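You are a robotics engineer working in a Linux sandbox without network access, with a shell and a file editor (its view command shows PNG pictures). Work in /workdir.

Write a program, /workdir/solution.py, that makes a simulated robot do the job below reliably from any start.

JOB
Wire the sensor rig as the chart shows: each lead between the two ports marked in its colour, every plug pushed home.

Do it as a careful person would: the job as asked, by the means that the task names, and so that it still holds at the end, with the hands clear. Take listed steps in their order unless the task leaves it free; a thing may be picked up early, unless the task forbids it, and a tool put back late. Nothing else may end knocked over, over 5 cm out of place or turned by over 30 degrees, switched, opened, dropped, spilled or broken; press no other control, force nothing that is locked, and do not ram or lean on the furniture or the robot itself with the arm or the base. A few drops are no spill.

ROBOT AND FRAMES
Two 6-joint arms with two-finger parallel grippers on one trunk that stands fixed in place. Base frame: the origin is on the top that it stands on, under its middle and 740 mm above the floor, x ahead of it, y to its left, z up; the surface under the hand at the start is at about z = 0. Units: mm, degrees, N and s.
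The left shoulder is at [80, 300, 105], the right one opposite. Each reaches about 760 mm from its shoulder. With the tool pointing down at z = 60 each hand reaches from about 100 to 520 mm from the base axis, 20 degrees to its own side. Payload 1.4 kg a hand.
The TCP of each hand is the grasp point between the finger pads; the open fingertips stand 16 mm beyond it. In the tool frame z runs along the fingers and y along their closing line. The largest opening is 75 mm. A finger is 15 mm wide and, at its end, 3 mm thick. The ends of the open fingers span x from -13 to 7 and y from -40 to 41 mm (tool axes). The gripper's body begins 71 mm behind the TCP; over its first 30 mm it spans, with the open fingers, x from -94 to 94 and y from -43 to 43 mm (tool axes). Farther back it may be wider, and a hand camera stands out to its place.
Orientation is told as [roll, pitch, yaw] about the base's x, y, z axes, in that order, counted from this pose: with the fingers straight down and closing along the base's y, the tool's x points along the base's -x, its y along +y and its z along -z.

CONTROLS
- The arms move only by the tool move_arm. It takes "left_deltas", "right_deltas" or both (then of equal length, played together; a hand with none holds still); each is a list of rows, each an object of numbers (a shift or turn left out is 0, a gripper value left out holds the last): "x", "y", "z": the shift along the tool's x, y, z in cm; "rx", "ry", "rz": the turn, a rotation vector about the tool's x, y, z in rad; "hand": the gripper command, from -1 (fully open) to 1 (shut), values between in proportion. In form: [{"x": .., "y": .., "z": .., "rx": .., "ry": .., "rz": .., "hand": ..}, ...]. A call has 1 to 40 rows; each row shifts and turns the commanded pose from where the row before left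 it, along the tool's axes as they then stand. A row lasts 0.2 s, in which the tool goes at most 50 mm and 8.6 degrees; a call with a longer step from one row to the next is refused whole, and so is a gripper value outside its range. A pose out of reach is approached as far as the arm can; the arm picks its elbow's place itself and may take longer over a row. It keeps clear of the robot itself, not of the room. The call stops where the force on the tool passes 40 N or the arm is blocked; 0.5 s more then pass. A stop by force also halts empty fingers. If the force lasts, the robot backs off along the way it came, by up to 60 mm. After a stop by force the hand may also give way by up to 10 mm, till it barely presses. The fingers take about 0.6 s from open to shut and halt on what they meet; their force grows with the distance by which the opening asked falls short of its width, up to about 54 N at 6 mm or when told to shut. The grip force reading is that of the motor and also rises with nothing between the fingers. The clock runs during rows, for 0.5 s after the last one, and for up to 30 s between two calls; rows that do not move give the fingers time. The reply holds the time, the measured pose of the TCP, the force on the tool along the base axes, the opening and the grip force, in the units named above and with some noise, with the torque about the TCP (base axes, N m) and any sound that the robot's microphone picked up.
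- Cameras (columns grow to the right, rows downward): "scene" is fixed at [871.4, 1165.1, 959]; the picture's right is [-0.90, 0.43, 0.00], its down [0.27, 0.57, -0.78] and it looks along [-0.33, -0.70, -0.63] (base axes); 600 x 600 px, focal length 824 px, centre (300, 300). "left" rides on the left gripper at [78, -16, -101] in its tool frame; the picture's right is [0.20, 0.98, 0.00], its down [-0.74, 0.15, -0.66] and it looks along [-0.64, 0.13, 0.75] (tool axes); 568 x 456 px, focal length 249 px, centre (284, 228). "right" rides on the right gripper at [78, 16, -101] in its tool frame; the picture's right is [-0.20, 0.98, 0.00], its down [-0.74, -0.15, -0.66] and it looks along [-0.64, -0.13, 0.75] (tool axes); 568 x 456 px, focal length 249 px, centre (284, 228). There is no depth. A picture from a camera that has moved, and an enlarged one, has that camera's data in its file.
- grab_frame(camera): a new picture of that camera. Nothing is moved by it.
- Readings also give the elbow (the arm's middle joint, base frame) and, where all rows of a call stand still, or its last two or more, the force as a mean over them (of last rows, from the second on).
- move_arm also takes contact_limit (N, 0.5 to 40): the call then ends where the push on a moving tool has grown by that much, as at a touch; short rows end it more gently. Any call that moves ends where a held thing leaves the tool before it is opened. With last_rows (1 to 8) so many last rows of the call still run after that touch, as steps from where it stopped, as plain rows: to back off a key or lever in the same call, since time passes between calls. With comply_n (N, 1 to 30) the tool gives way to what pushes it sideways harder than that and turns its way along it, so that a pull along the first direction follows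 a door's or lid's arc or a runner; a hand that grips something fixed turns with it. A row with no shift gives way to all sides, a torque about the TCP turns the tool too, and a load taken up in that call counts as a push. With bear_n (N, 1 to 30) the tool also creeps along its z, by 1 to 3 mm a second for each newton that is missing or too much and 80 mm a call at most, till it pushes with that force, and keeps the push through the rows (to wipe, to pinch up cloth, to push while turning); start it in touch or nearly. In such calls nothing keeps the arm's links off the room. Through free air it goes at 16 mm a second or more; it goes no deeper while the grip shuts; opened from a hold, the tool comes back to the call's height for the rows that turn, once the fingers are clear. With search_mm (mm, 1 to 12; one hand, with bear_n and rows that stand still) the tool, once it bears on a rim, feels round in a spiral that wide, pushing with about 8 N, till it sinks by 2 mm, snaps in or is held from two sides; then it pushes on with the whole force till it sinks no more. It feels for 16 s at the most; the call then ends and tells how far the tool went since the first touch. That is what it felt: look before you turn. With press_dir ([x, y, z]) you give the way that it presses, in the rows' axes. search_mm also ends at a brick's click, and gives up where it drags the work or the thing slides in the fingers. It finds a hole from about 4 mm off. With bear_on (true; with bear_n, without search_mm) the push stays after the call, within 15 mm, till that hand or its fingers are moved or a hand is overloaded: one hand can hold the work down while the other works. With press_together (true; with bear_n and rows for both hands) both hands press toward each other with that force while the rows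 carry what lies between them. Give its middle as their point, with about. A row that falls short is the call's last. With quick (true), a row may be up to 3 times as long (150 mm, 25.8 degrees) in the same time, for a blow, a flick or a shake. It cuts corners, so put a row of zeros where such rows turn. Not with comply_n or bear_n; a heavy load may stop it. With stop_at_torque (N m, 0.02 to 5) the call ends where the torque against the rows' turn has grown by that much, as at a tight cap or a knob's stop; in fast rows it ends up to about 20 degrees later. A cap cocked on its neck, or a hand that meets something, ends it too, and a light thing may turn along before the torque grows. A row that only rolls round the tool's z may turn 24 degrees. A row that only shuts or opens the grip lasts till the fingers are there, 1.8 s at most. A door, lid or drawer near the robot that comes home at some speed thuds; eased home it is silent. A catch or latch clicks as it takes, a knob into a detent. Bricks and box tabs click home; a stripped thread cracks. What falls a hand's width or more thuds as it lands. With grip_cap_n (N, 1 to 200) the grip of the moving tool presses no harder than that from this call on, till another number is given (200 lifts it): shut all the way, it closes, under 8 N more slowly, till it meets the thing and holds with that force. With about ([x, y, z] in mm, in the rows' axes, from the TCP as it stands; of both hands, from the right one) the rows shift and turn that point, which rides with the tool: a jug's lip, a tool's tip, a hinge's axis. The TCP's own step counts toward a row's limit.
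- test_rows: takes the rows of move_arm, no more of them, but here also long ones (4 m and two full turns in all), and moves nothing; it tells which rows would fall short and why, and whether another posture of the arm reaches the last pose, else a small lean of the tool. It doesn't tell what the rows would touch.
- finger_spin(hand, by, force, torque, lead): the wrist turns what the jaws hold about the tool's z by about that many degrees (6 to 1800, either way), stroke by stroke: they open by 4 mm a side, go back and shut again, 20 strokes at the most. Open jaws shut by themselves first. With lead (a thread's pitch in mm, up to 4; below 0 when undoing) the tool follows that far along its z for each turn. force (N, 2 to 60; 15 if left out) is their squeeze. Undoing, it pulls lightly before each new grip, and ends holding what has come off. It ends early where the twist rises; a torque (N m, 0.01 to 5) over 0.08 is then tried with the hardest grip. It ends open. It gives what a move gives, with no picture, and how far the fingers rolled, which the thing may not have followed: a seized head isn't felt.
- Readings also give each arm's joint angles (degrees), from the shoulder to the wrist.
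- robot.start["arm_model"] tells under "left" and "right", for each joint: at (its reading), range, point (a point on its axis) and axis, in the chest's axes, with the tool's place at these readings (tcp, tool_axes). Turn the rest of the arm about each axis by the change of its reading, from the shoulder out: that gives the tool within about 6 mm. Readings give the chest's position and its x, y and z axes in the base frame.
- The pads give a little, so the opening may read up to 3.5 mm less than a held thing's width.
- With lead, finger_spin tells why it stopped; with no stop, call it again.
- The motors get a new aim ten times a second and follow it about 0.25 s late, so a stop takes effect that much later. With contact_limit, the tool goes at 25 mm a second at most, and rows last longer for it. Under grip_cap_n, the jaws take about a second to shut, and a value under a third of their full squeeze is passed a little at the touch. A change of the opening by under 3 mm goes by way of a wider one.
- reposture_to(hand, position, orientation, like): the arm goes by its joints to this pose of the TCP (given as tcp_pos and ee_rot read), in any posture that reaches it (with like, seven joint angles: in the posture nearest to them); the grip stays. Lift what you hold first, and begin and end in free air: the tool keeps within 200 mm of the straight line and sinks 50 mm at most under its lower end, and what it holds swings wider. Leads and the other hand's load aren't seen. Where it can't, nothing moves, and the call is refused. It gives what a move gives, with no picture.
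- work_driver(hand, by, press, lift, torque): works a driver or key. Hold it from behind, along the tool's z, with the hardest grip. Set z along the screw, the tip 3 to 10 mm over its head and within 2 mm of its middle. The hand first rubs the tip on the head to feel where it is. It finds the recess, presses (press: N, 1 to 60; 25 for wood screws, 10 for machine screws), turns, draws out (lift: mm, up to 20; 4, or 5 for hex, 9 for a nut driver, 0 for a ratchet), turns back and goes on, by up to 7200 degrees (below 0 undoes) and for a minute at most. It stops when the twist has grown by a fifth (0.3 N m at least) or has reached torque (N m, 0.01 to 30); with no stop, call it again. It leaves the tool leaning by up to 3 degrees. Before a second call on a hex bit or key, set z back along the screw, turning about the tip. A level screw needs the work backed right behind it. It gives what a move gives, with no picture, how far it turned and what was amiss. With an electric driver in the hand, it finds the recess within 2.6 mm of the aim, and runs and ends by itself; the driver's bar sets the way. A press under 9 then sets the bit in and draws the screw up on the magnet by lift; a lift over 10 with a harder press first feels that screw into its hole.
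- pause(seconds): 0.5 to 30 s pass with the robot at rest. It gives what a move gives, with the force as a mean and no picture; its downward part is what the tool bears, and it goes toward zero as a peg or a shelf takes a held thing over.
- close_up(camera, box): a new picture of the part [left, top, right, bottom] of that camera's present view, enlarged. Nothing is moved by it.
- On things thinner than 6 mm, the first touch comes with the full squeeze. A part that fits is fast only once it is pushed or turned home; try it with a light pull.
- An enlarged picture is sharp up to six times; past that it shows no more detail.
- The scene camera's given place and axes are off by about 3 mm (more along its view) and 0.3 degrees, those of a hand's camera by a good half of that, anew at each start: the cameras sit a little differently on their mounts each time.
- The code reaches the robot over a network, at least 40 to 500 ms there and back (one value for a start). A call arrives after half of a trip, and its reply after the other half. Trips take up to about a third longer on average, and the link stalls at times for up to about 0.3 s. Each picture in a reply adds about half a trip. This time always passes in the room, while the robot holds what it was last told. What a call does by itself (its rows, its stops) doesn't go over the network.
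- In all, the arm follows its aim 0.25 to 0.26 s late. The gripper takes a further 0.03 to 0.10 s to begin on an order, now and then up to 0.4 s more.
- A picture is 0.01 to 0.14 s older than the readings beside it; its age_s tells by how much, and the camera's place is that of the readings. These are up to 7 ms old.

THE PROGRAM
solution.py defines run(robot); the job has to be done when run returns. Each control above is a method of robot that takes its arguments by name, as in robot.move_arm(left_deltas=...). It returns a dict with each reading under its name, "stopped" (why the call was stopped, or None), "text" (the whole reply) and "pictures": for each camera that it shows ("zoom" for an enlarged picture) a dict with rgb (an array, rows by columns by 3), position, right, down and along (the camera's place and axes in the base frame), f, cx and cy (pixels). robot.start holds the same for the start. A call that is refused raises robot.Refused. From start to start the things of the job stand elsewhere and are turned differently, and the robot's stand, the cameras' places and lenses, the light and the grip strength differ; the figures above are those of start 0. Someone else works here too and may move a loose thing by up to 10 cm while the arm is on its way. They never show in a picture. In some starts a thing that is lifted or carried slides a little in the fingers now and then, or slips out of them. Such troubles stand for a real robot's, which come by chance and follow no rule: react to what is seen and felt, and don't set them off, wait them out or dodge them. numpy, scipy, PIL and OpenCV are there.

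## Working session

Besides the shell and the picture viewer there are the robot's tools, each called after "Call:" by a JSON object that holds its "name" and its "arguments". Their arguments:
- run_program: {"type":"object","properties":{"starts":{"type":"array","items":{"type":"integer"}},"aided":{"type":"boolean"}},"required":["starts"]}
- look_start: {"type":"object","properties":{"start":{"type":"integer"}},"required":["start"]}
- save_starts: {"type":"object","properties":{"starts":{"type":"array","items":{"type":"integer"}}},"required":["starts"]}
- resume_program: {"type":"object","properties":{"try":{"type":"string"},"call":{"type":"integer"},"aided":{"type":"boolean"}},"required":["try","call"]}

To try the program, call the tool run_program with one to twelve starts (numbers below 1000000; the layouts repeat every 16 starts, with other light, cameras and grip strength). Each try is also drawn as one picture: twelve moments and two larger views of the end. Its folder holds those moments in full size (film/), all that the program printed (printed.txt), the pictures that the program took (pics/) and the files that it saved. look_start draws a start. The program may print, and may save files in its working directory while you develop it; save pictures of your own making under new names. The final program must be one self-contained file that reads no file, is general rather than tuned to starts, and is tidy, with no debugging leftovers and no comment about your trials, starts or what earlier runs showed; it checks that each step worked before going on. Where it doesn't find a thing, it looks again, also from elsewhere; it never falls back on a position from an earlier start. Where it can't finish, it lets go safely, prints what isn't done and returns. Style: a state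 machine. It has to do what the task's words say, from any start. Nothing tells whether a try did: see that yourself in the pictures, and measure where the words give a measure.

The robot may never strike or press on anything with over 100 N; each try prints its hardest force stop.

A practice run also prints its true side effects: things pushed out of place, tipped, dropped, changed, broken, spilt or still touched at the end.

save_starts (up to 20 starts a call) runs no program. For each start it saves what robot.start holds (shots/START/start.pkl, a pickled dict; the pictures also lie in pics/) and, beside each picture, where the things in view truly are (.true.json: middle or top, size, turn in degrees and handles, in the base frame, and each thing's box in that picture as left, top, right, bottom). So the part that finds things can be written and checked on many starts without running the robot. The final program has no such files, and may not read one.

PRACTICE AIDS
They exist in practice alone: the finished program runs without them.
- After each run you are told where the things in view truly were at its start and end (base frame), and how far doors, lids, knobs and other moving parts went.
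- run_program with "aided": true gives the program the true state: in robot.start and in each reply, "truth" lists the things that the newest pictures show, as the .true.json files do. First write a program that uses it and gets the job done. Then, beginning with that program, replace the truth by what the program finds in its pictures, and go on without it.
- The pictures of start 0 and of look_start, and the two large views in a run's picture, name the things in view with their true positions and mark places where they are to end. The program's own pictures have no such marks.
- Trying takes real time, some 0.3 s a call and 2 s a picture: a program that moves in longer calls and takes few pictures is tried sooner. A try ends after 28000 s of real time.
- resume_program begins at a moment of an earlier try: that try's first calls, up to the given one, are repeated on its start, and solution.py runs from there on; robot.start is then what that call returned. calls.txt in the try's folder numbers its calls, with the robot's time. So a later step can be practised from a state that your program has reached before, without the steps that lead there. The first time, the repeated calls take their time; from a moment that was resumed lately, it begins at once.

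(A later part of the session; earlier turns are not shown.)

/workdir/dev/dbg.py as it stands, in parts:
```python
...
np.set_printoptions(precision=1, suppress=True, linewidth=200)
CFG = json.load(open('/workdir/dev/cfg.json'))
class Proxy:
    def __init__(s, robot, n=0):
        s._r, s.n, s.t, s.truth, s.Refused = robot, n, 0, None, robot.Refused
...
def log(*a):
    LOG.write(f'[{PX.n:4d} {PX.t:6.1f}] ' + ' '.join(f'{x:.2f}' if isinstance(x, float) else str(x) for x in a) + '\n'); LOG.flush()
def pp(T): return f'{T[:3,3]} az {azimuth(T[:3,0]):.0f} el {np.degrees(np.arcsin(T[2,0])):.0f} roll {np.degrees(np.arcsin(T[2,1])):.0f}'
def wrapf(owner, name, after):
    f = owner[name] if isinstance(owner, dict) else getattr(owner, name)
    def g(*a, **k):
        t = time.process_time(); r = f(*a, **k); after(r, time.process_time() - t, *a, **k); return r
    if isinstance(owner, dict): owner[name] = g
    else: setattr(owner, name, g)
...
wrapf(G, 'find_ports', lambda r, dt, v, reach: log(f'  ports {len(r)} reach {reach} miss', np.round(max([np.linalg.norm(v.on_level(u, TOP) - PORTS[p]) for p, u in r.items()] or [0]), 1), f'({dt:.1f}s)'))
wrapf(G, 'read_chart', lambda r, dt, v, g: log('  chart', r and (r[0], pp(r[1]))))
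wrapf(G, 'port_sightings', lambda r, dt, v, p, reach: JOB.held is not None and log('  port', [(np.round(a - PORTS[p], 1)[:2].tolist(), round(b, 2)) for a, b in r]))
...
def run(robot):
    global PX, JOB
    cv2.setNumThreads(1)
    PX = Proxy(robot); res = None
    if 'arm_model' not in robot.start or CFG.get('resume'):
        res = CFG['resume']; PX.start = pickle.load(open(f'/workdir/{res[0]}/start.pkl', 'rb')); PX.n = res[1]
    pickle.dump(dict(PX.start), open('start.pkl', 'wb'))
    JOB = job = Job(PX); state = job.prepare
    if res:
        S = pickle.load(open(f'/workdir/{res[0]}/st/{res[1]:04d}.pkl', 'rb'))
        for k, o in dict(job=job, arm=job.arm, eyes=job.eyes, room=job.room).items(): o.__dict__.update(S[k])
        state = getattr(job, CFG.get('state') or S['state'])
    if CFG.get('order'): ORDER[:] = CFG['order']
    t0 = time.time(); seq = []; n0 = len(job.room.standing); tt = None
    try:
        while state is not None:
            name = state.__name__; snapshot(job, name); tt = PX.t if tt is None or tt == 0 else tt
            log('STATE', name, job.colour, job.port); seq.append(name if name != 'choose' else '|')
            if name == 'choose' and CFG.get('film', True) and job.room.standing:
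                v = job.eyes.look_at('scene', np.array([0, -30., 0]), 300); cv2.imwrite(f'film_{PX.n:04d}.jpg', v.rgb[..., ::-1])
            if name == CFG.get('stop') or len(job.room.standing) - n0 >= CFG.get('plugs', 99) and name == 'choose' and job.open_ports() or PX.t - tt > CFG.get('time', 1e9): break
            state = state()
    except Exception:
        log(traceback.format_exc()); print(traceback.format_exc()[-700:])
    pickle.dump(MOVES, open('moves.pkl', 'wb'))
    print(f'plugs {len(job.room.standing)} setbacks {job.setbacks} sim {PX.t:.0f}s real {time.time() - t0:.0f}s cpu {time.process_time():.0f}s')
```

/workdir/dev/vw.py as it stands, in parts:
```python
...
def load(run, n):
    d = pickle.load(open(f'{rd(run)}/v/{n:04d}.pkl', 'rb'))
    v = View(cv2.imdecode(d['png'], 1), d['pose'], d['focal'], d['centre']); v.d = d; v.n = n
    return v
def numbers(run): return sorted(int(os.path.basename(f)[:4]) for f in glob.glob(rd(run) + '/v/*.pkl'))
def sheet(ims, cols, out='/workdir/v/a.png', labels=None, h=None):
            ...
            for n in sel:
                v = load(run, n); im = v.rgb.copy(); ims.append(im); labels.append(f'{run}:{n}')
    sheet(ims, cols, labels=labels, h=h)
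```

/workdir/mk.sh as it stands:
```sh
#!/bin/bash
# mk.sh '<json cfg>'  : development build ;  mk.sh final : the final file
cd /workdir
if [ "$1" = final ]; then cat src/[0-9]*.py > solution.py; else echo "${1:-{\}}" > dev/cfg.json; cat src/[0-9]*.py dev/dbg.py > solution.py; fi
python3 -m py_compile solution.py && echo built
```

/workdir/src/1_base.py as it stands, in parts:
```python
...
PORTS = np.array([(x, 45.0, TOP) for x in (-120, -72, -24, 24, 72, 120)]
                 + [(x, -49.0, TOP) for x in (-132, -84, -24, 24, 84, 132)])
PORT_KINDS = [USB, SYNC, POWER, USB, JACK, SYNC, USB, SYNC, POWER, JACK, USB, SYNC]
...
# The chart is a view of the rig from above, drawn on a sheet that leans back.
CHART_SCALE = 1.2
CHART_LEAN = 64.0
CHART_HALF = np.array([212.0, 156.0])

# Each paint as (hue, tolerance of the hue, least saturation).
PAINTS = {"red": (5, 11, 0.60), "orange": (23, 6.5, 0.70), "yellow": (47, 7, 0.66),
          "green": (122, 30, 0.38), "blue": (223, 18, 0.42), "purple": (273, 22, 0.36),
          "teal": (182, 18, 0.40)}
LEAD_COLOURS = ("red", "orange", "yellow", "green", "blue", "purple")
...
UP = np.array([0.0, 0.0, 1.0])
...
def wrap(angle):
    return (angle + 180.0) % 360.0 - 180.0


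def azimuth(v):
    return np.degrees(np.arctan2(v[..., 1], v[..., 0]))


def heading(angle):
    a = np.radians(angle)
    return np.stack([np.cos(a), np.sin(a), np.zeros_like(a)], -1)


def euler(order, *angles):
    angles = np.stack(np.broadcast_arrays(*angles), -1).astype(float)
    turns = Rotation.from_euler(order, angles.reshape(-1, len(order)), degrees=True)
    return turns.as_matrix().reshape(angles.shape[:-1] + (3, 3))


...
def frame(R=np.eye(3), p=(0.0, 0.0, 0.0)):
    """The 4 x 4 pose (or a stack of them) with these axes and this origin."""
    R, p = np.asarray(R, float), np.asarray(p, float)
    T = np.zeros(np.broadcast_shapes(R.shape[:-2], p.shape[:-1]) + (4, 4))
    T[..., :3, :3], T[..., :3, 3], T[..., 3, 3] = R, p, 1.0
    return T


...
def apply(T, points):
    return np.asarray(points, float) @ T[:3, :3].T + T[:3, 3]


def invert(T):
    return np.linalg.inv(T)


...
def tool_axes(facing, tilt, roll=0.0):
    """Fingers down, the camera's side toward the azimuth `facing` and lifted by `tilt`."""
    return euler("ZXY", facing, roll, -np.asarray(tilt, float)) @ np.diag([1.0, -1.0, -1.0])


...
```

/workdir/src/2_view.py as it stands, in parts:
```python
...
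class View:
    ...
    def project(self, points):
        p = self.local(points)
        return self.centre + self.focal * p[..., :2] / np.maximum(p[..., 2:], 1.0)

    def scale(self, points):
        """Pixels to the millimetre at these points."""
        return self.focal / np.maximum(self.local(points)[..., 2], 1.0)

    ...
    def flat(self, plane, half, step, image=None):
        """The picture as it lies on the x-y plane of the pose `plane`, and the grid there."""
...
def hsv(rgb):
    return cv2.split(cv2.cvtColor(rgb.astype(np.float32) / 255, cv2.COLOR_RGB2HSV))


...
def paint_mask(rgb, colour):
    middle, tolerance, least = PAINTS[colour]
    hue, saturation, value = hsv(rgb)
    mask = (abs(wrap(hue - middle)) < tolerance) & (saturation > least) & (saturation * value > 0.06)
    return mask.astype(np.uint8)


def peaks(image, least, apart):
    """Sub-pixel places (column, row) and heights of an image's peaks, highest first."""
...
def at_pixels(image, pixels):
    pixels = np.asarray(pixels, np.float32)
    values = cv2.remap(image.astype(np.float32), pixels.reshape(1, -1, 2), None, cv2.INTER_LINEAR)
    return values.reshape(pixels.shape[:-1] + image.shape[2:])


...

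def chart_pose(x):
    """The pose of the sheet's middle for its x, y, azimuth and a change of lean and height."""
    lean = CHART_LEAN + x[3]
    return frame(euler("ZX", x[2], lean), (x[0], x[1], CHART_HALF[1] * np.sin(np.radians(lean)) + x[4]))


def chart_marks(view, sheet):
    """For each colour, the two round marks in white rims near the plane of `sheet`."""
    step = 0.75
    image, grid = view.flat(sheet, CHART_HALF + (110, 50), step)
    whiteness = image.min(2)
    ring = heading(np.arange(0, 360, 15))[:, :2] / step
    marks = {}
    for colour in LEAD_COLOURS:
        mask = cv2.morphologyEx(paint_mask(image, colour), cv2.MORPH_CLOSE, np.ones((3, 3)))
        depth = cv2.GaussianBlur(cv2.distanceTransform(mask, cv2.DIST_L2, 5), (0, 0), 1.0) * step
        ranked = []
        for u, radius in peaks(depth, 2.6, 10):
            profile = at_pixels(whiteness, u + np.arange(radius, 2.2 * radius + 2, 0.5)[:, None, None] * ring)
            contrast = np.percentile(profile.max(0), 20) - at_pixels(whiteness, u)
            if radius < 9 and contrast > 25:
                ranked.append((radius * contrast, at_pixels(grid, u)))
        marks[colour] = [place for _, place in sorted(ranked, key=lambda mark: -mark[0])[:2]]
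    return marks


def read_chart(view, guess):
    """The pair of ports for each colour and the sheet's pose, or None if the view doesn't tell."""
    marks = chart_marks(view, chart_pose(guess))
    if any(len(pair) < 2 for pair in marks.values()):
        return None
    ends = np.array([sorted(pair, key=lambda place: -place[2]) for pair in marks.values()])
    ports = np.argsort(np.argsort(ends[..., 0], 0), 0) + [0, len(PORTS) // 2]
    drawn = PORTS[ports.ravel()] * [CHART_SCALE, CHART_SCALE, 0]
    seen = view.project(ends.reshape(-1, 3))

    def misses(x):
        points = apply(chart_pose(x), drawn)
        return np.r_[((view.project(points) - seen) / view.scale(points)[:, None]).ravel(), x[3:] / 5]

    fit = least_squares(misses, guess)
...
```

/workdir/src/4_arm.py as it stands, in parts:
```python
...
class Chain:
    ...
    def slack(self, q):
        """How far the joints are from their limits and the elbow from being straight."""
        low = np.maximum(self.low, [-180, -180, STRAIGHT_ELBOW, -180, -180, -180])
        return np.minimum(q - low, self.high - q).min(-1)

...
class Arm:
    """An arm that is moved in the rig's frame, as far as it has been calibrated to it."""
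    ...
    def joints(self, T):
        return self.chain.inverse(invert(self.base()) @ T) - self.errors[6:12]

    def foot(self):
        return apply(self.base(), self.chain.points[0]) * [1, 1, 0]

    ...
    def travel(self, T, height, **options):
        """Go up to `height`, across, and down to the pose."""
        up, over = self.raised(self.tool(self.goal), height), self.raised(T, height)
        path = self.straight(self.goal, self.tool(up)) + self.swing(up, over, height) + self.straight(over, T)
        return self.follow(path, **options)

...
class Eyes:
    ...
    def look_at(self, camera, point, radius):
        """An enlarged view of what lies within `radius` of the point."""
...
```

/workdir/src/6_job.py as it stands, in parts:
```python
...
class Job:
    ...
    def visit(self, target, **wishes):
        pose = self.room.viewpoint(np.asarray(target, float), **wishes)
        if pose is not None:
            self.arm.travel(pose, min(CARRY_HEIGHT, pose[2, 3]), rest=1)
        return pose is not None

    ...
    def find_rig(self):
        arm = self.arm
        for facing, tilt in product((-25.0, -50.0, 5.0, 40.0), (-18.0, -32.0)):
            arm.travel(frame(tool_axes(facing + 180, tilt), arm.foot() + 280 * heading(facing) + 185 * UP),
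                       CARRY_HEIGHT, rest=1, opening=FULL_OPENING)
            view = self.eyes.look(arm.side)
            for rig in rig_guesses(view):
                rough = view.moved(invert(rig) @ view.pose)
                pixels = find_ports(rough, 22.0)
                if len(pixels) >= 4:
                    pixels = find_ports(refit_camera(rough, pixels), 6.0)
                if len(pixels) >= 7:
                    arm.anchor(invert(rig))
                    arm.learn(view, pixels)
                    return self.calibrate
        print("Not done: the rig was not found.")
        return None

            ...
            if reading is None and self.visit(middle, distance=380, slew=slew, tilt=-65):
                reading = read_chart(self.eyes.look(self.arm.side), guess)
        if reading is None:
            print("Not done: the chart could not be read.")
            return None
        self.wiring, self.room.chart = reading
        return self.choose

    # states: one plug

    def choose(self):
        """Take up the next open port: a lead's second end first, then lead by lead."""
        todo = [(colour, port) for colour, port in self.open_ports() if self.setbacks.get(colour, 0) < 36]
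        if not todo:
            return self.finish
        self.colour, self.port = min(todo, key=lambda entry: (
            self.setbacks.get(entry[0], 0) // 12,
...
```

View /workdir/v/a.png

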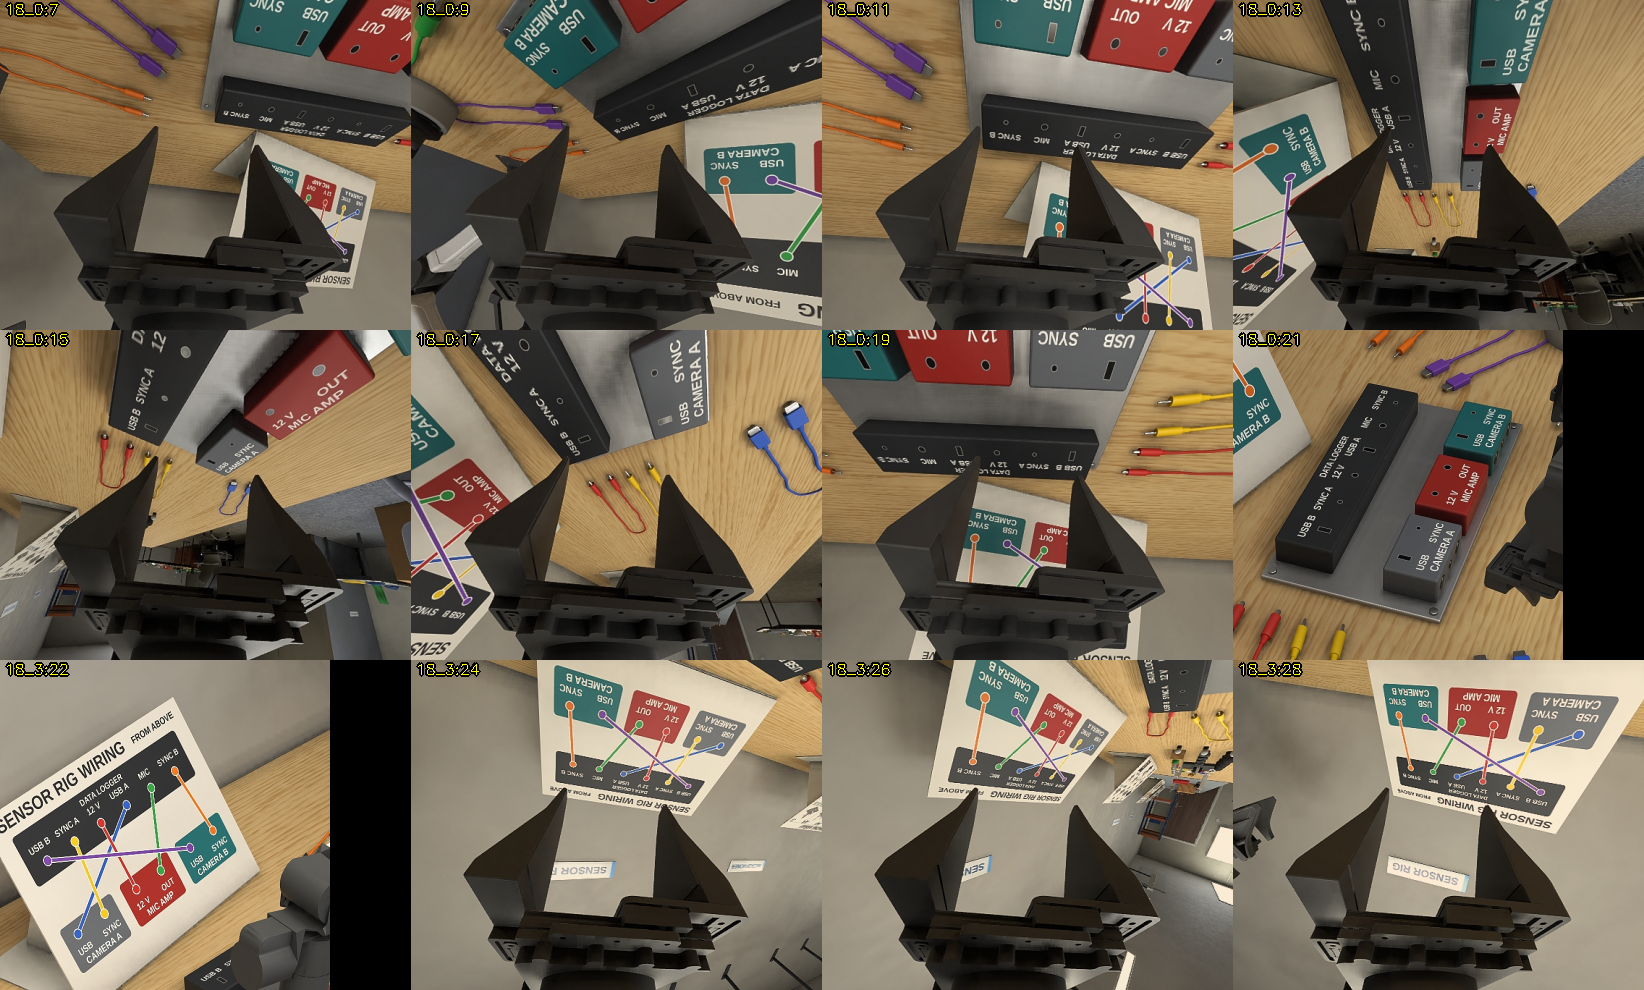

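```bash
cd /workdir; cat > dev/t_chart.py <<'E'
from vw import *
guess = np.array([0.0, 250.0, 0, 0, 0]); ims=[]; labs=[]
for run in ('18_0','18_3','18_8','18_9','18_10','18_12'):
    for n in (22,24,28):
        v=load(run,n); S=chart_pose(guess); m=chart_marks(v,S); im,grid=v.flat(S,CHART_HALF+(110,50),0.75); im=im.copy()
        for c,pts in m.items():
            for p in pts:
                u=(apply(invert(S),p)[:2]+CHART_HALF+(110,50))/0.75; cv2.circle(im,tuple(u.astype(int)),16,(0,255,255),2); cv2.putText(im,c[0],tuple((u+14).astype(int)),0,1,(0,255,255),2)
        ims.append(im[::-1]); labs.append(f'{run}:{n}'); print(run,n,{c:len(p) for c,p in m.items()})
sheet(ims,3,labels=labs,h=300)
E
cd dev; python3 t_chart.py
```

```text
18_0 22 {'red': 2, 'orange': 2, 'yellow': 2, 'green': 2, 'blue': 1, 'purple': 2}
18_0 24 {'red': 2, 'orange': 2, 'yellow': 0, 'green': 2, 'blue': 1, 'purple': 1}
18_0 28 {'red': 2, 'orange': 2, 'yellow': 1, 'green': 2, 'blue': 2, 'purple': 2}
18_3 22 {'red': 2, 'orange': 2, 'yellow': 2, 'green': 2, 'blue': 2, 'purple': 2}
18_3 24 {'red': 2, 'orange': 1, 'yellow': 1, 'green': 2, 'blue': 2, 'purple': 2}
18_3 28 {'red': 2, 'orange': 2, 'yellow': 2, 'green': 2, 'blue': 2, 'purple': 2}
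18_8 22 {'red': 2, 'orange': 2, 'yellow': 2, 'green': 2, 'blue': 2, 'purple': 2}
18_8 24 {'red': 2, 'orange': 1, 'yellow': 0, 'green': 2, 'blue': 2, 'purple': 1}
18_8 28 {'red': 2, 'orange': 2, 'yellow': 1, 'green': 2, 'blue': 2, 'purple': 2}
18_9 22 {'red': 2, 'orange': 0, 'yellow': 2, 'green': 2, 'blue': 2, 'purple': 2}
18_9 24 {'red': 2, 'orange': 1, 'yellow': 0, 'green': 2, 'blue': 2, 'purple': 1}
18_9 28 {'red': 2, 'orange': 2, 'yellow': 1, 'green': 2, 'blue': 2, 'purple': 1}
18_10 22 {'red': 2, 'orange': 2, 'yellow': 2, 'green': 2, 'blue': 1, 'purple': 1}
18_10 24 {'red': 2, 'orange': 1, 'yellow': 0, 'green': 2, 'blue': 2, 'purple': 1}
18_10 28 {'red': 2, 'orange': 1, 'yellow': 2, 'green': 2, 'blue': 2, 'purple': 2}
18_12 22 {'red': 1, 'orange': 2, 'yellow': 0, 'green': 2, 'blue': 2, 'purple': 1}
18_12 24 {'red': 2, 'orange': 1, 'yellow': 1, 'green': 2, 'blue': 2, 'purple': 1}
18_12 28 {'red': 2, 'orange': 1, 'yellow': 2, 'green': 2, 'blue': 2, 'purple': 2}
```

View /workdir/v/a.png

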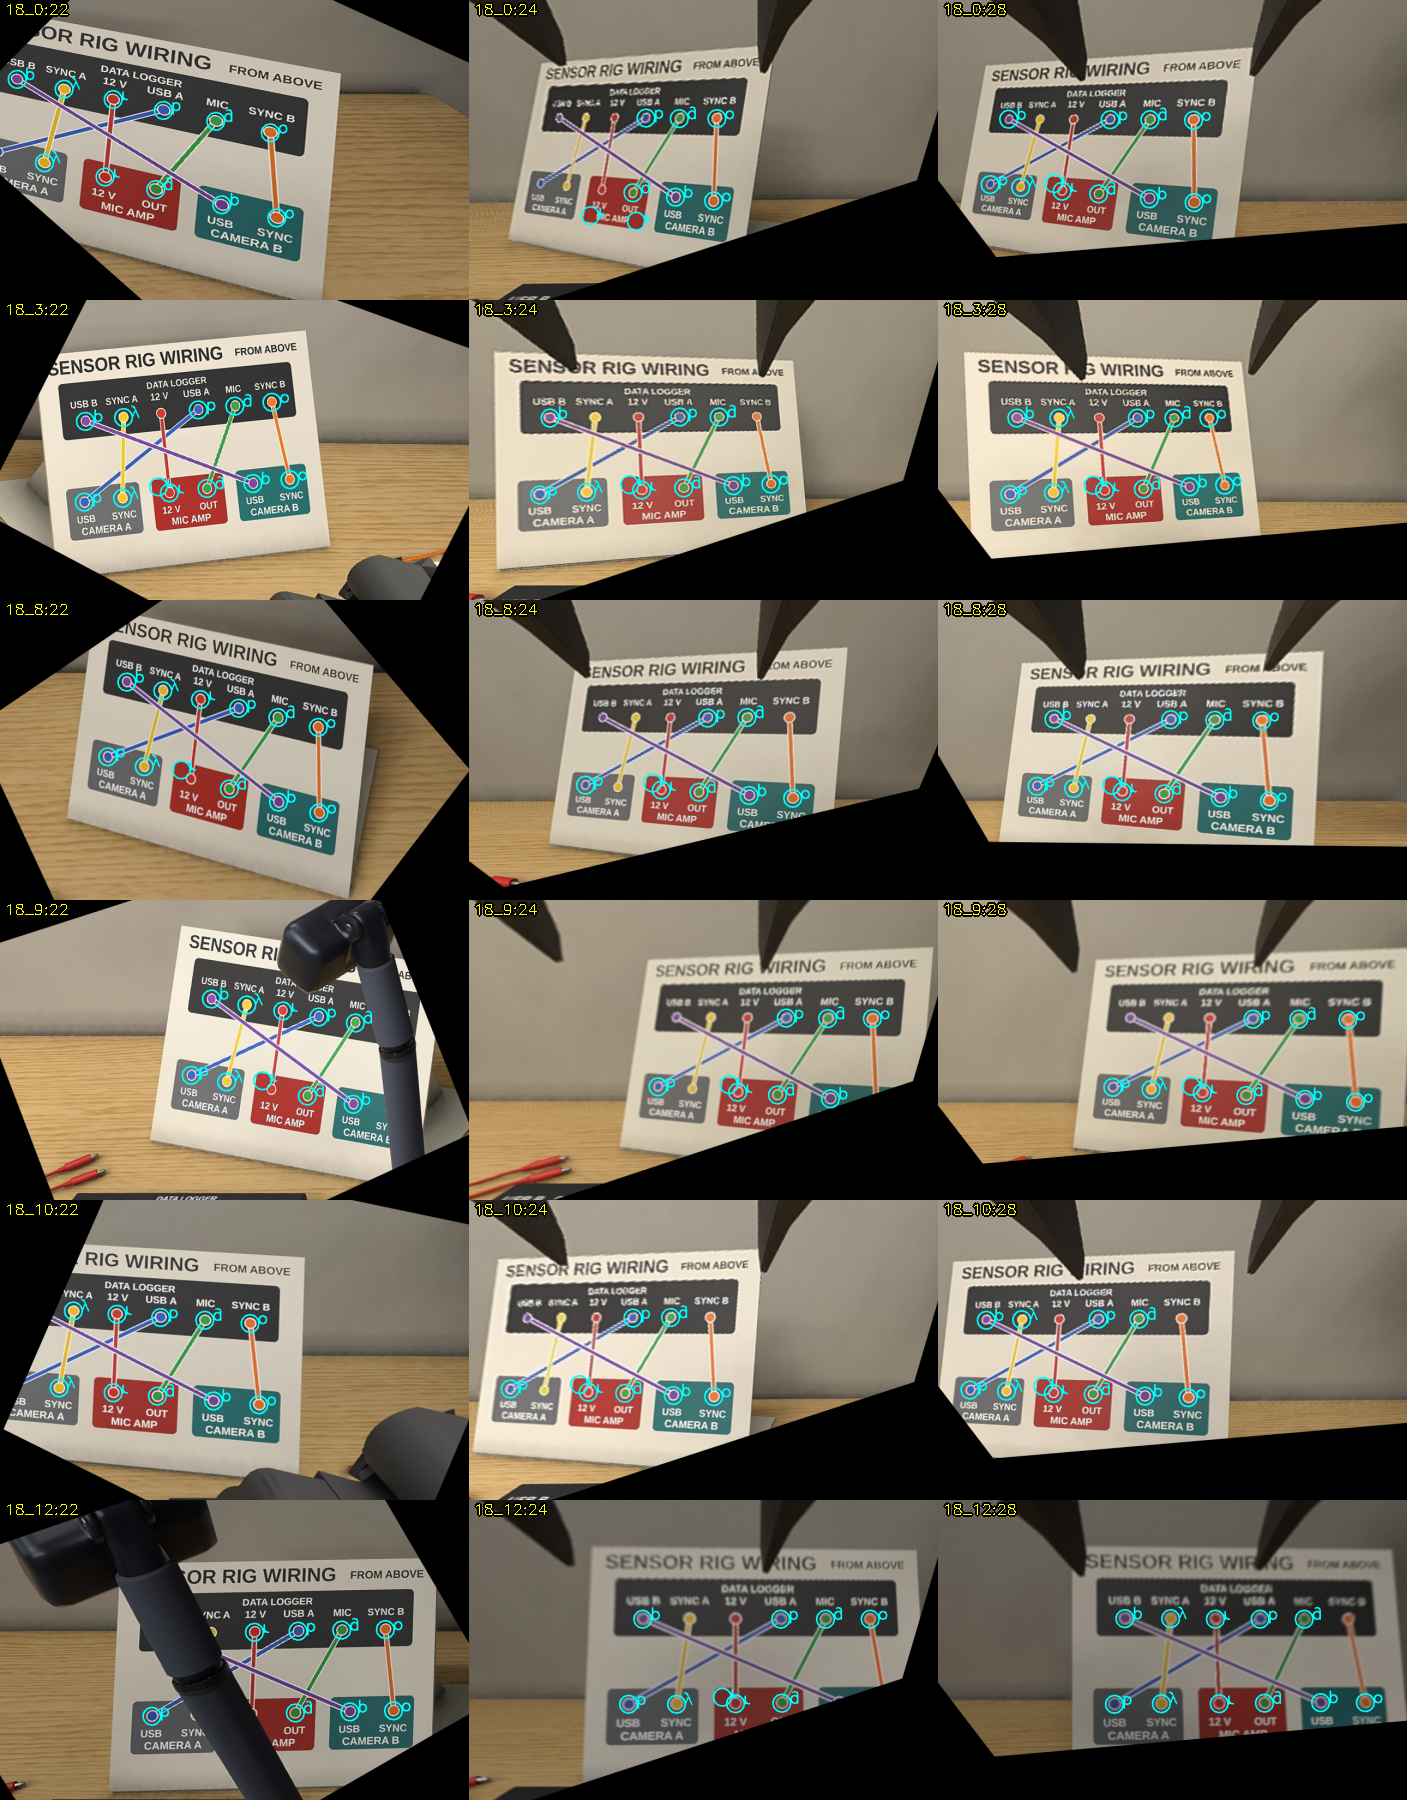

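```bash
cd /workdir; python3 - <<'E'
import re
s=open('src/2_view.py').read()
i=s.index('def chart_pose(x):')
s=s[:i]+'''def chart_pose(x):
    """The pose of the sheet's middle for its x, y, azimuth and a change of lean and height."""
    x, y, facing, lean, rise = np.moveaxis(np.asarray(x, float), -1, 0)
    height = CHART_HALF[1] * np.sin(np.radians(CHART_LEAN + lean)) + rise
    return frame(euler("ZX", facing, CHART_LEAN + lean), np.stack([x, y, height], -1))


def chart_marks(view):
    """The pixels of round, coloured marks in white rims that stand behind the rig."""
    step = 0.75
    image, grid = view.flat(chart_pose(CHART_GUESS), CHART_HALF + (230, 60), step)
    whiteness = image.min(2)
    ring = heading(np.arange(0, 360, 15))[:, :2] / step
    marks = []
    for colour in LEAD_COLOURS:
        mask = cv2.morphologyEx(paint_mask(image, colour), cv2.MORPH_CLOSE, np.ones((3, 3)))
        depth = cv2.GaussianBlur(cv2.distanceTransform(mask, cv2.DIST_L2, 5), (0, 0), 1.0) * step
        for u, radius in peaks(depth, 2.6, 10):
            profile = at_pixels(whiteness, u + np.arange(radius, 2.2 * radius + 2, 0.5)[:, None, None] * ring)
            if radius < 9 and np.percentile(profile.max(0), 20) - at_pixels(whiteness, u) > 25:
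                marks.append(view.project(at_pixels(grid, u)))
    return np.array(marks)


def find_chart(view):
    """The pose of the sheet whose drawn ports fall on the marks in the view, or None."""
    marks = chart_marks(view)
    if len(marks) < 6:
        return None

    def gaps(x):
        points = np.einsum("...ij,mj->...mi", chart_pose(x), np.c_[CHART_PORTS, np.ones(len(PORTS))])[..., :3]
        offsets = (view.project(points)[..., None, :] - marks) / view.scale(points)[..., None, None]
        return np.linalg.norm(offsets, axis=-1).min(-1)

    trials = CHART_GUESS + np.array(list(product(range(-210, 211, 10), range(-60, 81, 10), range(-24, 25, 6), [0], [0])))
    scores = np.minimum(gaps(trials), 20).sum(-1)
    fits = [least_squares(lambda x: np.r_[np.minimum(gaps(x), 20), x[3:] / 3], trial, loss="cauchy", f_scale=2.0)
            for trial in trials[np.argsort(scores)[:6]]]
    best = min(fits, key=lambda fit: fit.cost).x
    return chart_pose(best) if np.sum(gaps(best) < 2.5) >= 7 else None


def chart_colours(view, sheet):
    """The colour that each port is marked in, as far as the view shows the marks."""
    colours = {}
    for port, place in enumerate(apply(sheet, CHART_PORTS)):
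        patch, _ = view.flat(frame(sheet[:3, :3], place), (2, 2), 0.5)
        hue, saturation, value = (part.item() for part in hsv(patch.mean((0, 1), keepdims=True)))
        miss, colour = min((abs(wrap(hue - PAINTS[c][0])) / PAINTS[c][1], c) for c in LEAD_COLOURS)
        if miss < 1.2 and saturation > 0.7 * PAINTS[colour][2] and value > 0.25:
            colours[port] = colour
    return colours
'''
open('src/2_view.py','w').write(s)
s=open('src/1_base.py').read()
s=s.replace('''CHART_SCALE = 1.2
''','''CHART_PORTS = PORTS * [1.2, 1.2, 0.0]
''').replace('''CHART_HALF = np.array([212.0, 156.0])
''','''CHART_HALF = np.array([212.0, 156.0])
CHART_GUESS = np.array([0.0, 260.0, 0.0, 0.0, 0.0])
''')
open('src/1_base.py','w').write(s)
E
cat > dev/t_chart.py <<'E'
from vw import *
import time
want=dict(enumerate('purple yellow red blue green orange blue yellow red green purple orange'.split()))
for run in ('18_0','18_2','18_3','18_4','18_7','18_8','18_9','18_10','18_12'):
    for n in [n for n in numbers(run) if n>21]:
        v=load(run,n); t=time.time(); S=find_chart(v)
        if S is None: print(run,n,None); continue
        c=chart_colours(v,S); print(run,n,S[:3,3].round(),round(azimuth(S[:3,0])),round(np.degrees(np.arcsin(S[2,1]))),len(c),'wrong',{p:k for p,k in c.items() if want[p]!=k},round(time.time()-t,1))
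E
cd dev; python3 t_chart.py
cat > t_r.py <<'E'
from vw import *
class R: pass
r=R(); r.start=pickle.load(open('/workdir/shots/0/start.pkl','rb')); A=Arm(r,'left',[])
for rr in (190,210,230,250):
  for z in (150,170,190,210):
    print(rr,z,[ (t,round(float(A.chain.slack(A.joints(frame(tool_axes(145,t),A.foot()+rr*heading(-35.)+z*UP)))))) for t in (0,-5,-10,-15,-20,-25)])
E
python3 t_r.py
```

```text
18_0 22 [-113.  271.  128.] -18 61 12 wrong {} 12.2
18_0 24 None
18_0 26 None
18_0 28 [-121.  273.  132.] -16 58 12 wrong {} 3.1
18_0 30 None
18_2 22 [104. 255. 126.] 10 61 12 wrong {} 11.1
18_3 22 [-61. 261. 132.] 9 61 12 wrong {} 16.5
18_3 24 [-73. 280. 135.] 10 58 12 wrong {} 3.2
18_3 26 [-82. 283. 133.] 11 60 12 wrong {} 5.3
18_3 28 [-71. 278. 134.] 9 57 12 wrong {} 1.9
18_3 30 [-82. 283. 133.] 11 60 12 wrong {} 8.4
18_4 22 [ 23. 285. 139.] 11 65 12 wrong {} 13.2
18_7 22 [-64. 256. 137.] -9 63 12 wrong {} 13.6
18_8 22 [-30. 263. 135.] -13 63 12 wrong {} 13.4
18_8 24 [-29. 272. 135.] -12 58 12 wrong {} 3.0
18_8 26 None
18_8 28 [-29. 268. 132.] -13 56 12 wrong {} 2.7
18_8 30 None
18_9 22 None
18_9 24 [ 81. 258. 134.] -13 57 11 wrong {} 1.6
18_9 26 None
18_9 28 [ 81. 259. 134.] -14 57 12 wrong {} 2.8
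18_9 30 None
18_10 22 [-124.  264.  126.] -9 60 10 wrong {} 5.9
18_10 24 [-141.  270.  133.] -7 60 12 wrong {} 3.4
18_10 26 None
18_10 28 [-135.  267.  132.] -6 58 12 wrong {} 3.6
18_10 30 None
18_12 22 [214. 207. 145.] 2 70 7 wrong {0: 'red', 1: 'blue', 2: 'green', 3: 'orange', 7: 'green', 8: 'purple', 9: 'orange'} 5.7
18_12 24 [ 79. 218. 134.] 1 57 9 wrong {} 1.0
18_12 26 None
18_12 28 [ 81. 221. 134.] 1 59 12 wrong {} 1.0
18_12 30 None
190 150 [(0, 6), (-5, 10), (-10, 13), (-15, 17), (-20, 20), (-25, 24)]
190 170 [(0, 2), (-5, 5), (-10, 9), (-15, 13), (-20, 16), (-25, 20)]
190 190 [(0, -3), (-5, 1), (-10, 5), (-15, 8), (-20, 12), (-25, 16)]
190 210 [(0, -7), (-5, -4), (-10, 0), (-15, 4), (-20, 8), (-25, 12)]
210 150 [(0, 7), (-5, 11), (-10, 15), (-15, 18), (-20, 22), (-25, 26)]
210 170 [(0, 2), (-5, 6), (-10, 10), (-15, 14), (-20, 18), (-25, 22)]
210 190 [(0, -2), (-5, 2), (-10, 6), (-15, 10), (-20, 14), (-25, 18)]
210 210 [(0, -7), (-5, -3), (-10, 1), (-15, 5), (-20, 10), (-25, 14)]
230 150 [(0, 7), (-5, 11), (-10, 15), (-15, 20), (-20, 24), (-25, 28)]
230 170 [(0, 2), (-5, 7), (-10, 11), (-15, 15), (-20, 20), (-25, 24)]
230 190 [(0, -2), (-5, 2), (-10, 6), (-15, 11), (-20, 15), (-25, 20)]
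230 210 [(0, -7), (-5, -3), (-10, 2), (-15, 6), (-20, 11), (-25, 15)]
250 150 [(0, 7), (-5, 11), (-10, 16), (-15, 21), (-20, 25), (-25, 30)]
250 170 [(0, 2), (-5, 7), (-10, 11), (-15, 16), (-20, 21), (-25, 25)]
250 190 [(0, -3), (-5, 2), (-10, 7), (-15, 11), (-20, 16), (-25, 21)]
250 210 [(0, -8), (-5, -3), (-10, 2), (-15, 7), (-20, 12), (-25, 17)]
```

```bash
cd /workdir; python3 - <<'E'
s=open('src/2_view.py').read()
i=s.index('def chart_marks(view):')
s=s[:i]+'''def chart_marks(view):
    """The pixels of round, coloured marks in white rims that stand behind the rig."""
    image, grid = view.flat(chart_pose(CHART_GUESS), CHART_HALF + (230, 60), 1.0)
    whiteness = image.min(2).astype(np.float32)
    ring = heading(np.arange(0, 360, 15))[:, :2]
    marks = []
    for colour in LEAD_COLOURS:
        mask = cv2.morphologyEx(paint_mask(image, colour), cv2.MORPH_CLOSE, np.ones((2, 2)))
        depth = cv2.GaussianBlur(cv2.distanceTransform(mask, cv2.DIST_L2, 5), (0, 0), 1.0)
        for u, radius in peaks(depth, 2.4, 8)[:80]:
            profile = at_pixels(whiteness, u + np.arange(radius, 2.2 * radius + 2, 0.5)[:, None, None] * ring)
            if radius < 9 and np.percentile(profile.max(0), 20) - at_pixels(whiteness, u) > 25:
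                marks.append(view.project(at_pixels(grid, u)))
    return np.array(marks)


def find_chart(view):
    """The pose of the sheet whose drawn ports fall on the marks in the view, or None."""
    marks = chart_marks(view)
    if len(marks) < 7:
        return None

    def offsets(x):
        sheets = chart_pose(x)
        points = CHART_PORTS @ np.swapaxes(sheets[..., :3, :3], -1, -2) + sheets[..., None, :3, 3]
        every = (view.project(points)[..., None, :] - marks) / view.scale(points)[..., None, None]
        nearest = np.argmin(np.sum(every ** 2, -1), -1)
        return np.take_along_axis(every, nearest[..., None, None], -2)[..., 0, :]

    trials = CHART_GUESS + np.array(list(product(range(-210, 211, 10), range(-60, 81, 10), range(-24, 25, 6), [0], [0])))
    scores = np.minimum(np.linalg.norm(offsets(trials), axis=-1), 20).sum(-1)
    fits = [least_squares(lambda x: np.r_[offsets(x).ravel(), x[3:] / 3], trial, loss="arctan", f_scale=5.0, max_nfev=20)
            for trial in trials[np.argsort(scores)[:6]]]
    best = min(fits, key=lambda fit: fit.cost).x
    return chart_pose(best) if np.sum(np.linalg.norm(offsets(best), axis=-1) < 3.0) >= 8 else None


def read_chart(view, sheet):
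    """The two ports that are marked in each colour, or None if the view doesn't show them all."""
    wiring = {}
    for port, place in enumerate(apply(sheet, CHART_PORTS)):
        patch, _ = view.flat(frame(sheet[:3, :3], place), (2, 2), 0.5)
        hue, saturation, value = (part.item() for part in hsv(patch.mean((0, 1), keepdims=True)))
        miss, colour = min((abs(wrap(hue - PAINTS[c][0])) / PAINTS[c][1], c) for c in LEAD_COLOURS)
        if miss > 1.3 or saturation < 0.6 * PAINTS[colour][2] or value < 0.2:
            return None
        wiring.setdefault(colour, []).append(port)
    paired = all(len(ports) == 2 and PORT_KINDS[ports[0]] is PORT_KINDS[ports[1]] for ports in wiring.values())
    return wiring if paired else None
'''
s=s.replace("cv2.remap(image.astype(np.float32), pixels","cv2.remap(np.asarray(image, np.float32), pixels")
open('src/2_view.py','w').write(s)
s=open('src/1_base.py').read()
s=s.replace('CHART_LEAN = 64.0','CHART_LEAN = 60.0')
open('src/1_base.py','w').write(s)
s=open('src/6_job.py').read()
a=s.index("        guess = np.array([0.0, 250.0"); b=s.index("    # states: one plug")
s=s[:a]+'''        for slew in (None, -30, 0, -60, 30, -15):
            middle = (chart_pose(CHART_GUESS) if self.room.chart is None else self.room.chart)[:3, 3]
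            if slew is None or self.visit(middle, distance=380, slew=slew, tilt=-65):
                view = self.eyes.look_at("scene" if slew is None else self.arm.side, middle, 330)
                sheet = find_chart(view)
                if sheet is not None:
                    self.room.chart, self.wiring = sheet, read_chart(view, sheet) or {}
                if self.wiring:
                    return self.choose
        print("Not done: the chart could not be read.")
        return None

'''+s[b:]
s=s.replace('''        for facing, tilt in product((-25.0, -50.0, 5.0, 40.0), (-18.0, -32.0)):
            arm.travel(frame(tool_axes(facing + 180, tilt), arm.foot() + 280 * heading(facing) + 185 * UP),''','''        for (out, tilt), facing in product(((220, -10), (190, -6), (300, -18)), (-35.0, -55.0, -10.0, 25.0)):
            arm.travel(frame(tool_axes(facing + 180, tilt), arm.foot() + out * heading(facing) + 180 * UP),''')
open('src/6_job.py','w').write(s)
s=open('dev/dbg.py').read()
s=s.replace("wrapf(G, 'read_chart', lambda r, dt, v, g: log('  chart', r and (r[0], pp(r[1]))))","wrapf(G, 'read_chart', lambda r, dt, v, g: log('  chart', r, pp(g)))")
open('dev/dbg.py','w').write(s)
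s=open('dev/t_chart.py').read()
s=s.replace("c=chart_colours(v,S)","c=read_chart(v,S)").replace("len(c),'wrong',{p:k for p,k in c.items() if want[p]!=k}","c and all(want[p]==k for k,ps in c.items() for p in ps)")
open('dev/t_chart.py','w').write(s)
E
cd dev; python3 t_chart.py
```

```text
18_0 22 [-114.  270.  131.] -18 61 True 0.5
18_0 24 None
18_0 26 None
18_0 28 [-120.  273.  133.] -16 58 True 0.4
18_0 30 None
18_2 22 [107. 254. 129.] 10 60 True 0.4
18_3 22 [-53. 269. 127.] 9 61 True 0.4
18_3 24 [-73. 281. 136.] 11 58 True 0.4
18_3 26 [-80. 282. 135.] 11 60 True 0.3
18_3 28 [-70. 278. 135.] 8 57 True 0.4
18_3 30 [-80. 283. 134.] 11 60 True 0.4
18_4 22 [ 24. 286. 139.] 11 64 True 0.4
18_7 22 [-64. 258. 136.] -9 63 True 0.5
18_8 22 [-29. 264. 136.] -13 63 True 0.5
18_8 24 [-29. 272. 135.] -12 58 True 0.5
18_8 26 None
18_8 28 [-28. 268. 133.] -13 57 True 0.5
18_8 30 None
18_9 22 [ 77. 260. 131.] -13 60 None 0.5
18_9 24 [ 82. 259. 135.] -13 57 None 0.4
18_9 26 None
18_9 28 [ 82. 260. 134.] -14 57 True 0.4
18_9 30 None
18_10 22 [-124.  264.  128.] -9 59 None 0.4
18_10 24 None
18_10 26 None
18_10 28 [-133.  266.  133.] -6 58 True 0.5
18_10 30 None
18_12 22 [ 75. 221. 131.] 2 60 None 0.5
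18_12 24 [ 80. 218. 135.] 1 57 None 0.5
18_12 26 None
18_12 28 [ 82. 221. 135.] 1 59 True 0.4
18_12 30 [ 76. 221. 134.] 2 58 None 0.3
```

```bash
cd /workdir; python3 - <<'E'
s=open('dev/dbg.py').read()
s=s.replace("CFG = json.load(open('/workdir/dev/cfg.json'))","""CFG = json.load(open('/workdir/dev/cfg.json'))
START = os.path.basename(os.getcwd()).split('start')[-1]
CFG.update(CFG.get('by', {}).get(START, {}))""")
s=s.replace("    t0 = time.time(); seq","    log(os.getcwd())\n    t0 = time.time(); seq")
open('dev/dbg.py','w').write(s)
E
./mk.sh '{"plugs":2,"time":260,"by":{"1":{"order":["yellow","blue","red","green","purple","orange"]},"5":{"order":["red","yellow","blue","green","purple","orange"]},"3":{"order":["green","yellow","blue","red","purple","orange"]}}}'
```

```text
built
```

Call:
{"name": "run_program", "arguments": {"starts": [0,1,3,5]}}

```text
start 0: the program ran to its end; ended at 267 s after 135 calls; force stops 0; side effects: none; picture: runs/019_start0/film.png
truly, at the start (base frame, mm): blue lead middle [433.0, 585.0, 3.0]; blue plug middle [380.0, 481.0, 5.0], turned -18.0 degrees; blue plug middle [418.0, 469.0, 5.0], turned -18.0 degrees; yellow lead middle [617.0, 454.0, 3.0]; yellow plug middle [531.0, 371.0, 6.0], turned -37.0 degrees; yellow plug middle [563.0, 347.0, 6.0], turned -37.0 degrees; red lead middle [678.0, 392.0, 3.0]; red plug middle [584.0, 321.0, 6.0], turned -43.0 degrees; red plug middle [613.0, 294.0, 6.0], turned -43.0 degrees; green lead middle [10.0, 70.0, 3.0]; green plug middle [90.0, 171.0, 7.0], turned -47.0 degrees; green plug middle [117.0, 141.0, 7.0], turned -47.0 degrees; purple lead middle [98.0, -18.0, 3.0]; purple plug middle [206.0, 29.0, 5.0], turned -76.0 degrees; purple plug middle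 [215.0, -10.0, 5.0], turned -76.0 degrees; orange lead middle [145.0, -150.0, 3.0]
truly, at the end (base frame, mm): blue lead middle [502.0, 344.0, 52.0]; blue plug middle [431.0, 321.0, 56.0], turned -46.0 degrees; blue plug middle [414.0, 434.0, 9.0], turned -122.0 degrees; yellow lead middle [617.0, 454.0, 3.0]; yellow plug middle [531.0, 371.0, 6.0], turned -37.0 degrees; yellow plug middle [563.0, 347.0, 6.0], turned -37.0 degrees; red lead middle [678.0, 392.0, 3.0]; red plug middle [584.0, 321.0, 6.0], turned -43.0 degrees; red plug middle [613.0, 294.0, 6.0], turned -43.0 degrees; green lead middle [10.0, 70.0, 3.0]; green plug middle [90.0, 171.0, 7.0], turned -47.0 degrees; green plug middle [117.0, 141.0, 7.0], turned -47.0 degrees; orange lead middle [145.0, -150.0, 3.0]; orange plug middle [233.0, -70.0, 6.0], turned -57.0 degrees; orange plug middle [255.0, -103.0, 6.0], turned -57.0 degrees; marker ball middle [764.0, 608.0, 13.0], turned -135.0 degrees
plugs 1 setbacks {'blue': 12} sim 266s real 436s cpu 78s

start 1: the program ran to its end; ended at 262 s after 170 calls; force stops 0; side effects: yellow lead b is still touched; picture: runs/019_start1/film.png
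truly, at the start (base frame, mm): blue lead middle [522.0, 567.0, 3.0]; blue plug middle [433.0, 490.0, 5.0], turned -39.0 degrees; blue plug middle [464.0, 465.0, 5.0], turned -39.0 degrees; yellow lead middle [633.0, 482.0, 3.0]; yellow plug middle [554.0, 392.0, 6.0], turned -32.0 degrees; yellow plug middle [588.0, 371.0, 6.0], turned -32.0 degrees; red lead middle [680.0, 386.0, 3.0]; red plug middle [590.0, 310.0, 6.0], turned -40.0 degrees; red plug middle [620.0, 284.0, 6.0], turned -40.0 degrees; green lead middle [9.0, -6.0, 3.0]; green plug middle [93.0, 91.0, 7.0], turned -50.0 degrees; green plug middle [119.0, 60.0, 7.0], turned -50.0 degrees; purple lead middle [89.0, -43.0, 3.0]; purple plug middle [186.0, 32.0, 5.0], turned -57.0 degrees; purple plug middle [195.0, -8.0, 5.0], turned -55.0 degrees; orange lead middle [145.0, -126.0, 3.0]
truly, at the end (base frame, mm): blue lead middle [522.0, 567.0, 3.0]; blue plug middle [433.0, 490.0, 5.0], turned -39.0 degrees; blue plug middle [464.0, 465.0, 5.0], turned -39.0 degrees; yellow lead middle [292.0, 165.0, 46.0]; yellow plug middle [359.0, 328.0, 16.0], turned -119.0 degrees; yellow plug middle [163.0, 102.0, 55.0], turned -144.0 degrees; red lead middle [680.0, 386.0, 3.0]; red plug middle [590.0, 310.0, 6.0], turned -40.0 degrees; red plug middle [620.0, 284.0, 6.0], turned -40.0 degrees; green lead middle [9.0, -6.0, 3.0]; green plug middle [93.0, 91.0, 7.0], turned -50.0 degrees; green plug middle [119.0, 60.0, 7.0], turned -50.0 degrees; purple lead middle [89.0, -43.0, 3.0]; purple plug middle [186.0, 32.0, 5.0], turned -57.0 degrees; purple plug middle [195.0, -8.0, 5.0], turned -55.0 degrees; orange lead middle [145.0, -126.0, 3.0]
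plugs 0 setbacks {'yellow': 9} sim 262s real 453s cpu 38s

start 3: the program ran to its end; ended at 283 s after 186 calls; force stops 1, the hardest at 40 N; side effects: none; picture: runs/019_start3/film.png
truly, at the start (base frame, mm): blue lead middle [506.0, 504.0, 3.0]; blue plug middle [397.0, 461.0, 5.0], turned -59.0 degrees; blue plug middle [417.0, 427.0, 5.0], turned -59.0 degrees; yellow lead middle [644.0, 488.0, 3.0]; yellow plug middle [564.0, 399.0, 6.0], turned -33.0 degrees; yellow plug middle [597.0, 378.0, 6.0], turned -33.0 degrees; red lead middle [700.0, 371.0, 3.0]; red plug middle [595.0, 317.0, 6.0], turned -53.0 degrees; red plug middle [619.0, 285.0, 6.0], turned -53.0 degrees; green plug middle [118.0, 101.0, 7.0], turned -43.0 degrees; purple lead middle [140.0, -52.0, 3.0]; purple plug middle [232.0, 21.0, 5.0], turned -62.0 degrees; purple plug middle [251.0, -15.0, 5.0], turned -62.0 degrees; orange lead middle [292.0, -188.0, 3.0]; orange plug middle [330.0, -74.0, 6.0], turned -28.0 degrees; orange plug middle [365.0, -92.0, 6.0], turned -28.0 degrees
truly, at the end (base frame, mm): blue lead middle [506.0, 504.0, 3.0]; blue plug middle [397.0, 461.0, 5.0], turned -59.0 degrees; blue plug middle [417.0, 427.0, 5.0], turned -59.0 degrees; yellow lead middle [644.0, 488.0, 3.0]; yellow plug middle [564.0, 399.0, 6.0], turned -33.0 degrees; yellow plug middle [597.0, 378.0, 6.0], turned -33.0 degrees; red lead middle [700.0, 371.0, 3.0]; red plug middle [595.0, 317.0, 6.0], turned -53.0 degrees; red plug middle [619.0, 285.0, 6.0], turned -53.0 degrees; green lead middle [369.0, 164.0, 57.0]; green plug middle [321.0, 211.0, 45.0], turned 83.0 degrees; green plug middle [245.0, 99.0, 14.0], turned 115.0 degrees; purple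 lead middle [140.0, -52.0, 3.0]; purple plug middle [232.0, 21.0, 5.0], turned -62.0 degrees; purple plug middle [251.0, -15.0, 5.0], turned -62.0 degrees; orange lead middle [292.0, -188.0, 3.0]
plugs 1 setbacks {'green': 8} sim 282s real 538s cpu 95s

start 5: the program ran to its end; ended at 266 s after 248 calls; force stops 0; side effects: none; picture: runs/019_start5/film.png
truly, at the start (base frame, mm): blue lead middle [518.0, 460.0, 3.0]; blue plug middle [416.0, 402.0, 5.0], turned -51.0 degrees; blue plug middle [442.0, 371.0, 5.0], turned -51.0 degrees; yellow lead middle [579.0, 368.0, 3.0]; yellow plug middle [473.0, 312.0, 6.0], turned -53.0 degrees; yellow plug middle [497.0, 280.0, 6.0], turned -53.0 degrees; red lead middle [634.0, 315.0, 3.0]; red plug middle [531.0, 257.0, 6.0], turned -51.0 degrees; green lead middle [-22.0, -8.0, 3.0]; green plug middle [33.0, 108.0, 7.0], turned -34.0 degrees; green plug middle [66.0, 85.0, 7.0], turned -34.0 degrees; purple lead middle [85.0, -138.0, 3.0]; purple plug middle [181.0, -70.0, 5.0], turned -64.0 degrees; purple plug middle [198.0, -106.0, 5.0], turned -64.0 degrees; orange lead middle [165.0, -280.0, 3.0]; orange plug middle [220.0, -173.0, 6.0], turned -37.0 degrees
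truly, at the end (base frame, mm): blue lead middle [518.0, 460.0, 3.0]; blue plug middle [416.0, 402.0, 5.0], turned -51.0 degrees; blue plug middle [442.0, 371.0, 5.0], turned -51.0 degrees; yellow lead middle [579.0, 368.0, 3.0]; yellow plug middle [473.0, 312.0, 6.0], turned -53.0 degrees; yellow plug middle [497.0, 280.0, 6.0], turned -53.0 degrees; red lead middle [630.0, 311.0, 3.0]; red plug middle [531.0, 257.0, 6.0], turned -51.0 degrees; red plug middle [537.0, 236.0, 6.0], turned -60.0 degrees; green lead middle [-22.0, -8.0, 3.0]; green plug middle [33.0, 108.0, 7.0], turned -34.0 degrees; green plug middle [66.0, 85.0, 7.0], turned -34.0 degrees; purple lead middle [85.0, -138.0, 3.0]; purple plug middle [181.0, -70.0, 5.0], turned -64.0 degrees; purple plug middle [198.0, -106.0, 5.0], turned -64.0 degrees; orange lead middle [165.0, -280.0, 3.0]
plugs 0 setbacks {'red': 13, 'yellow': 12, 'blue': 12, 'green': 9} sim 263s real 523s cpu 76s
```

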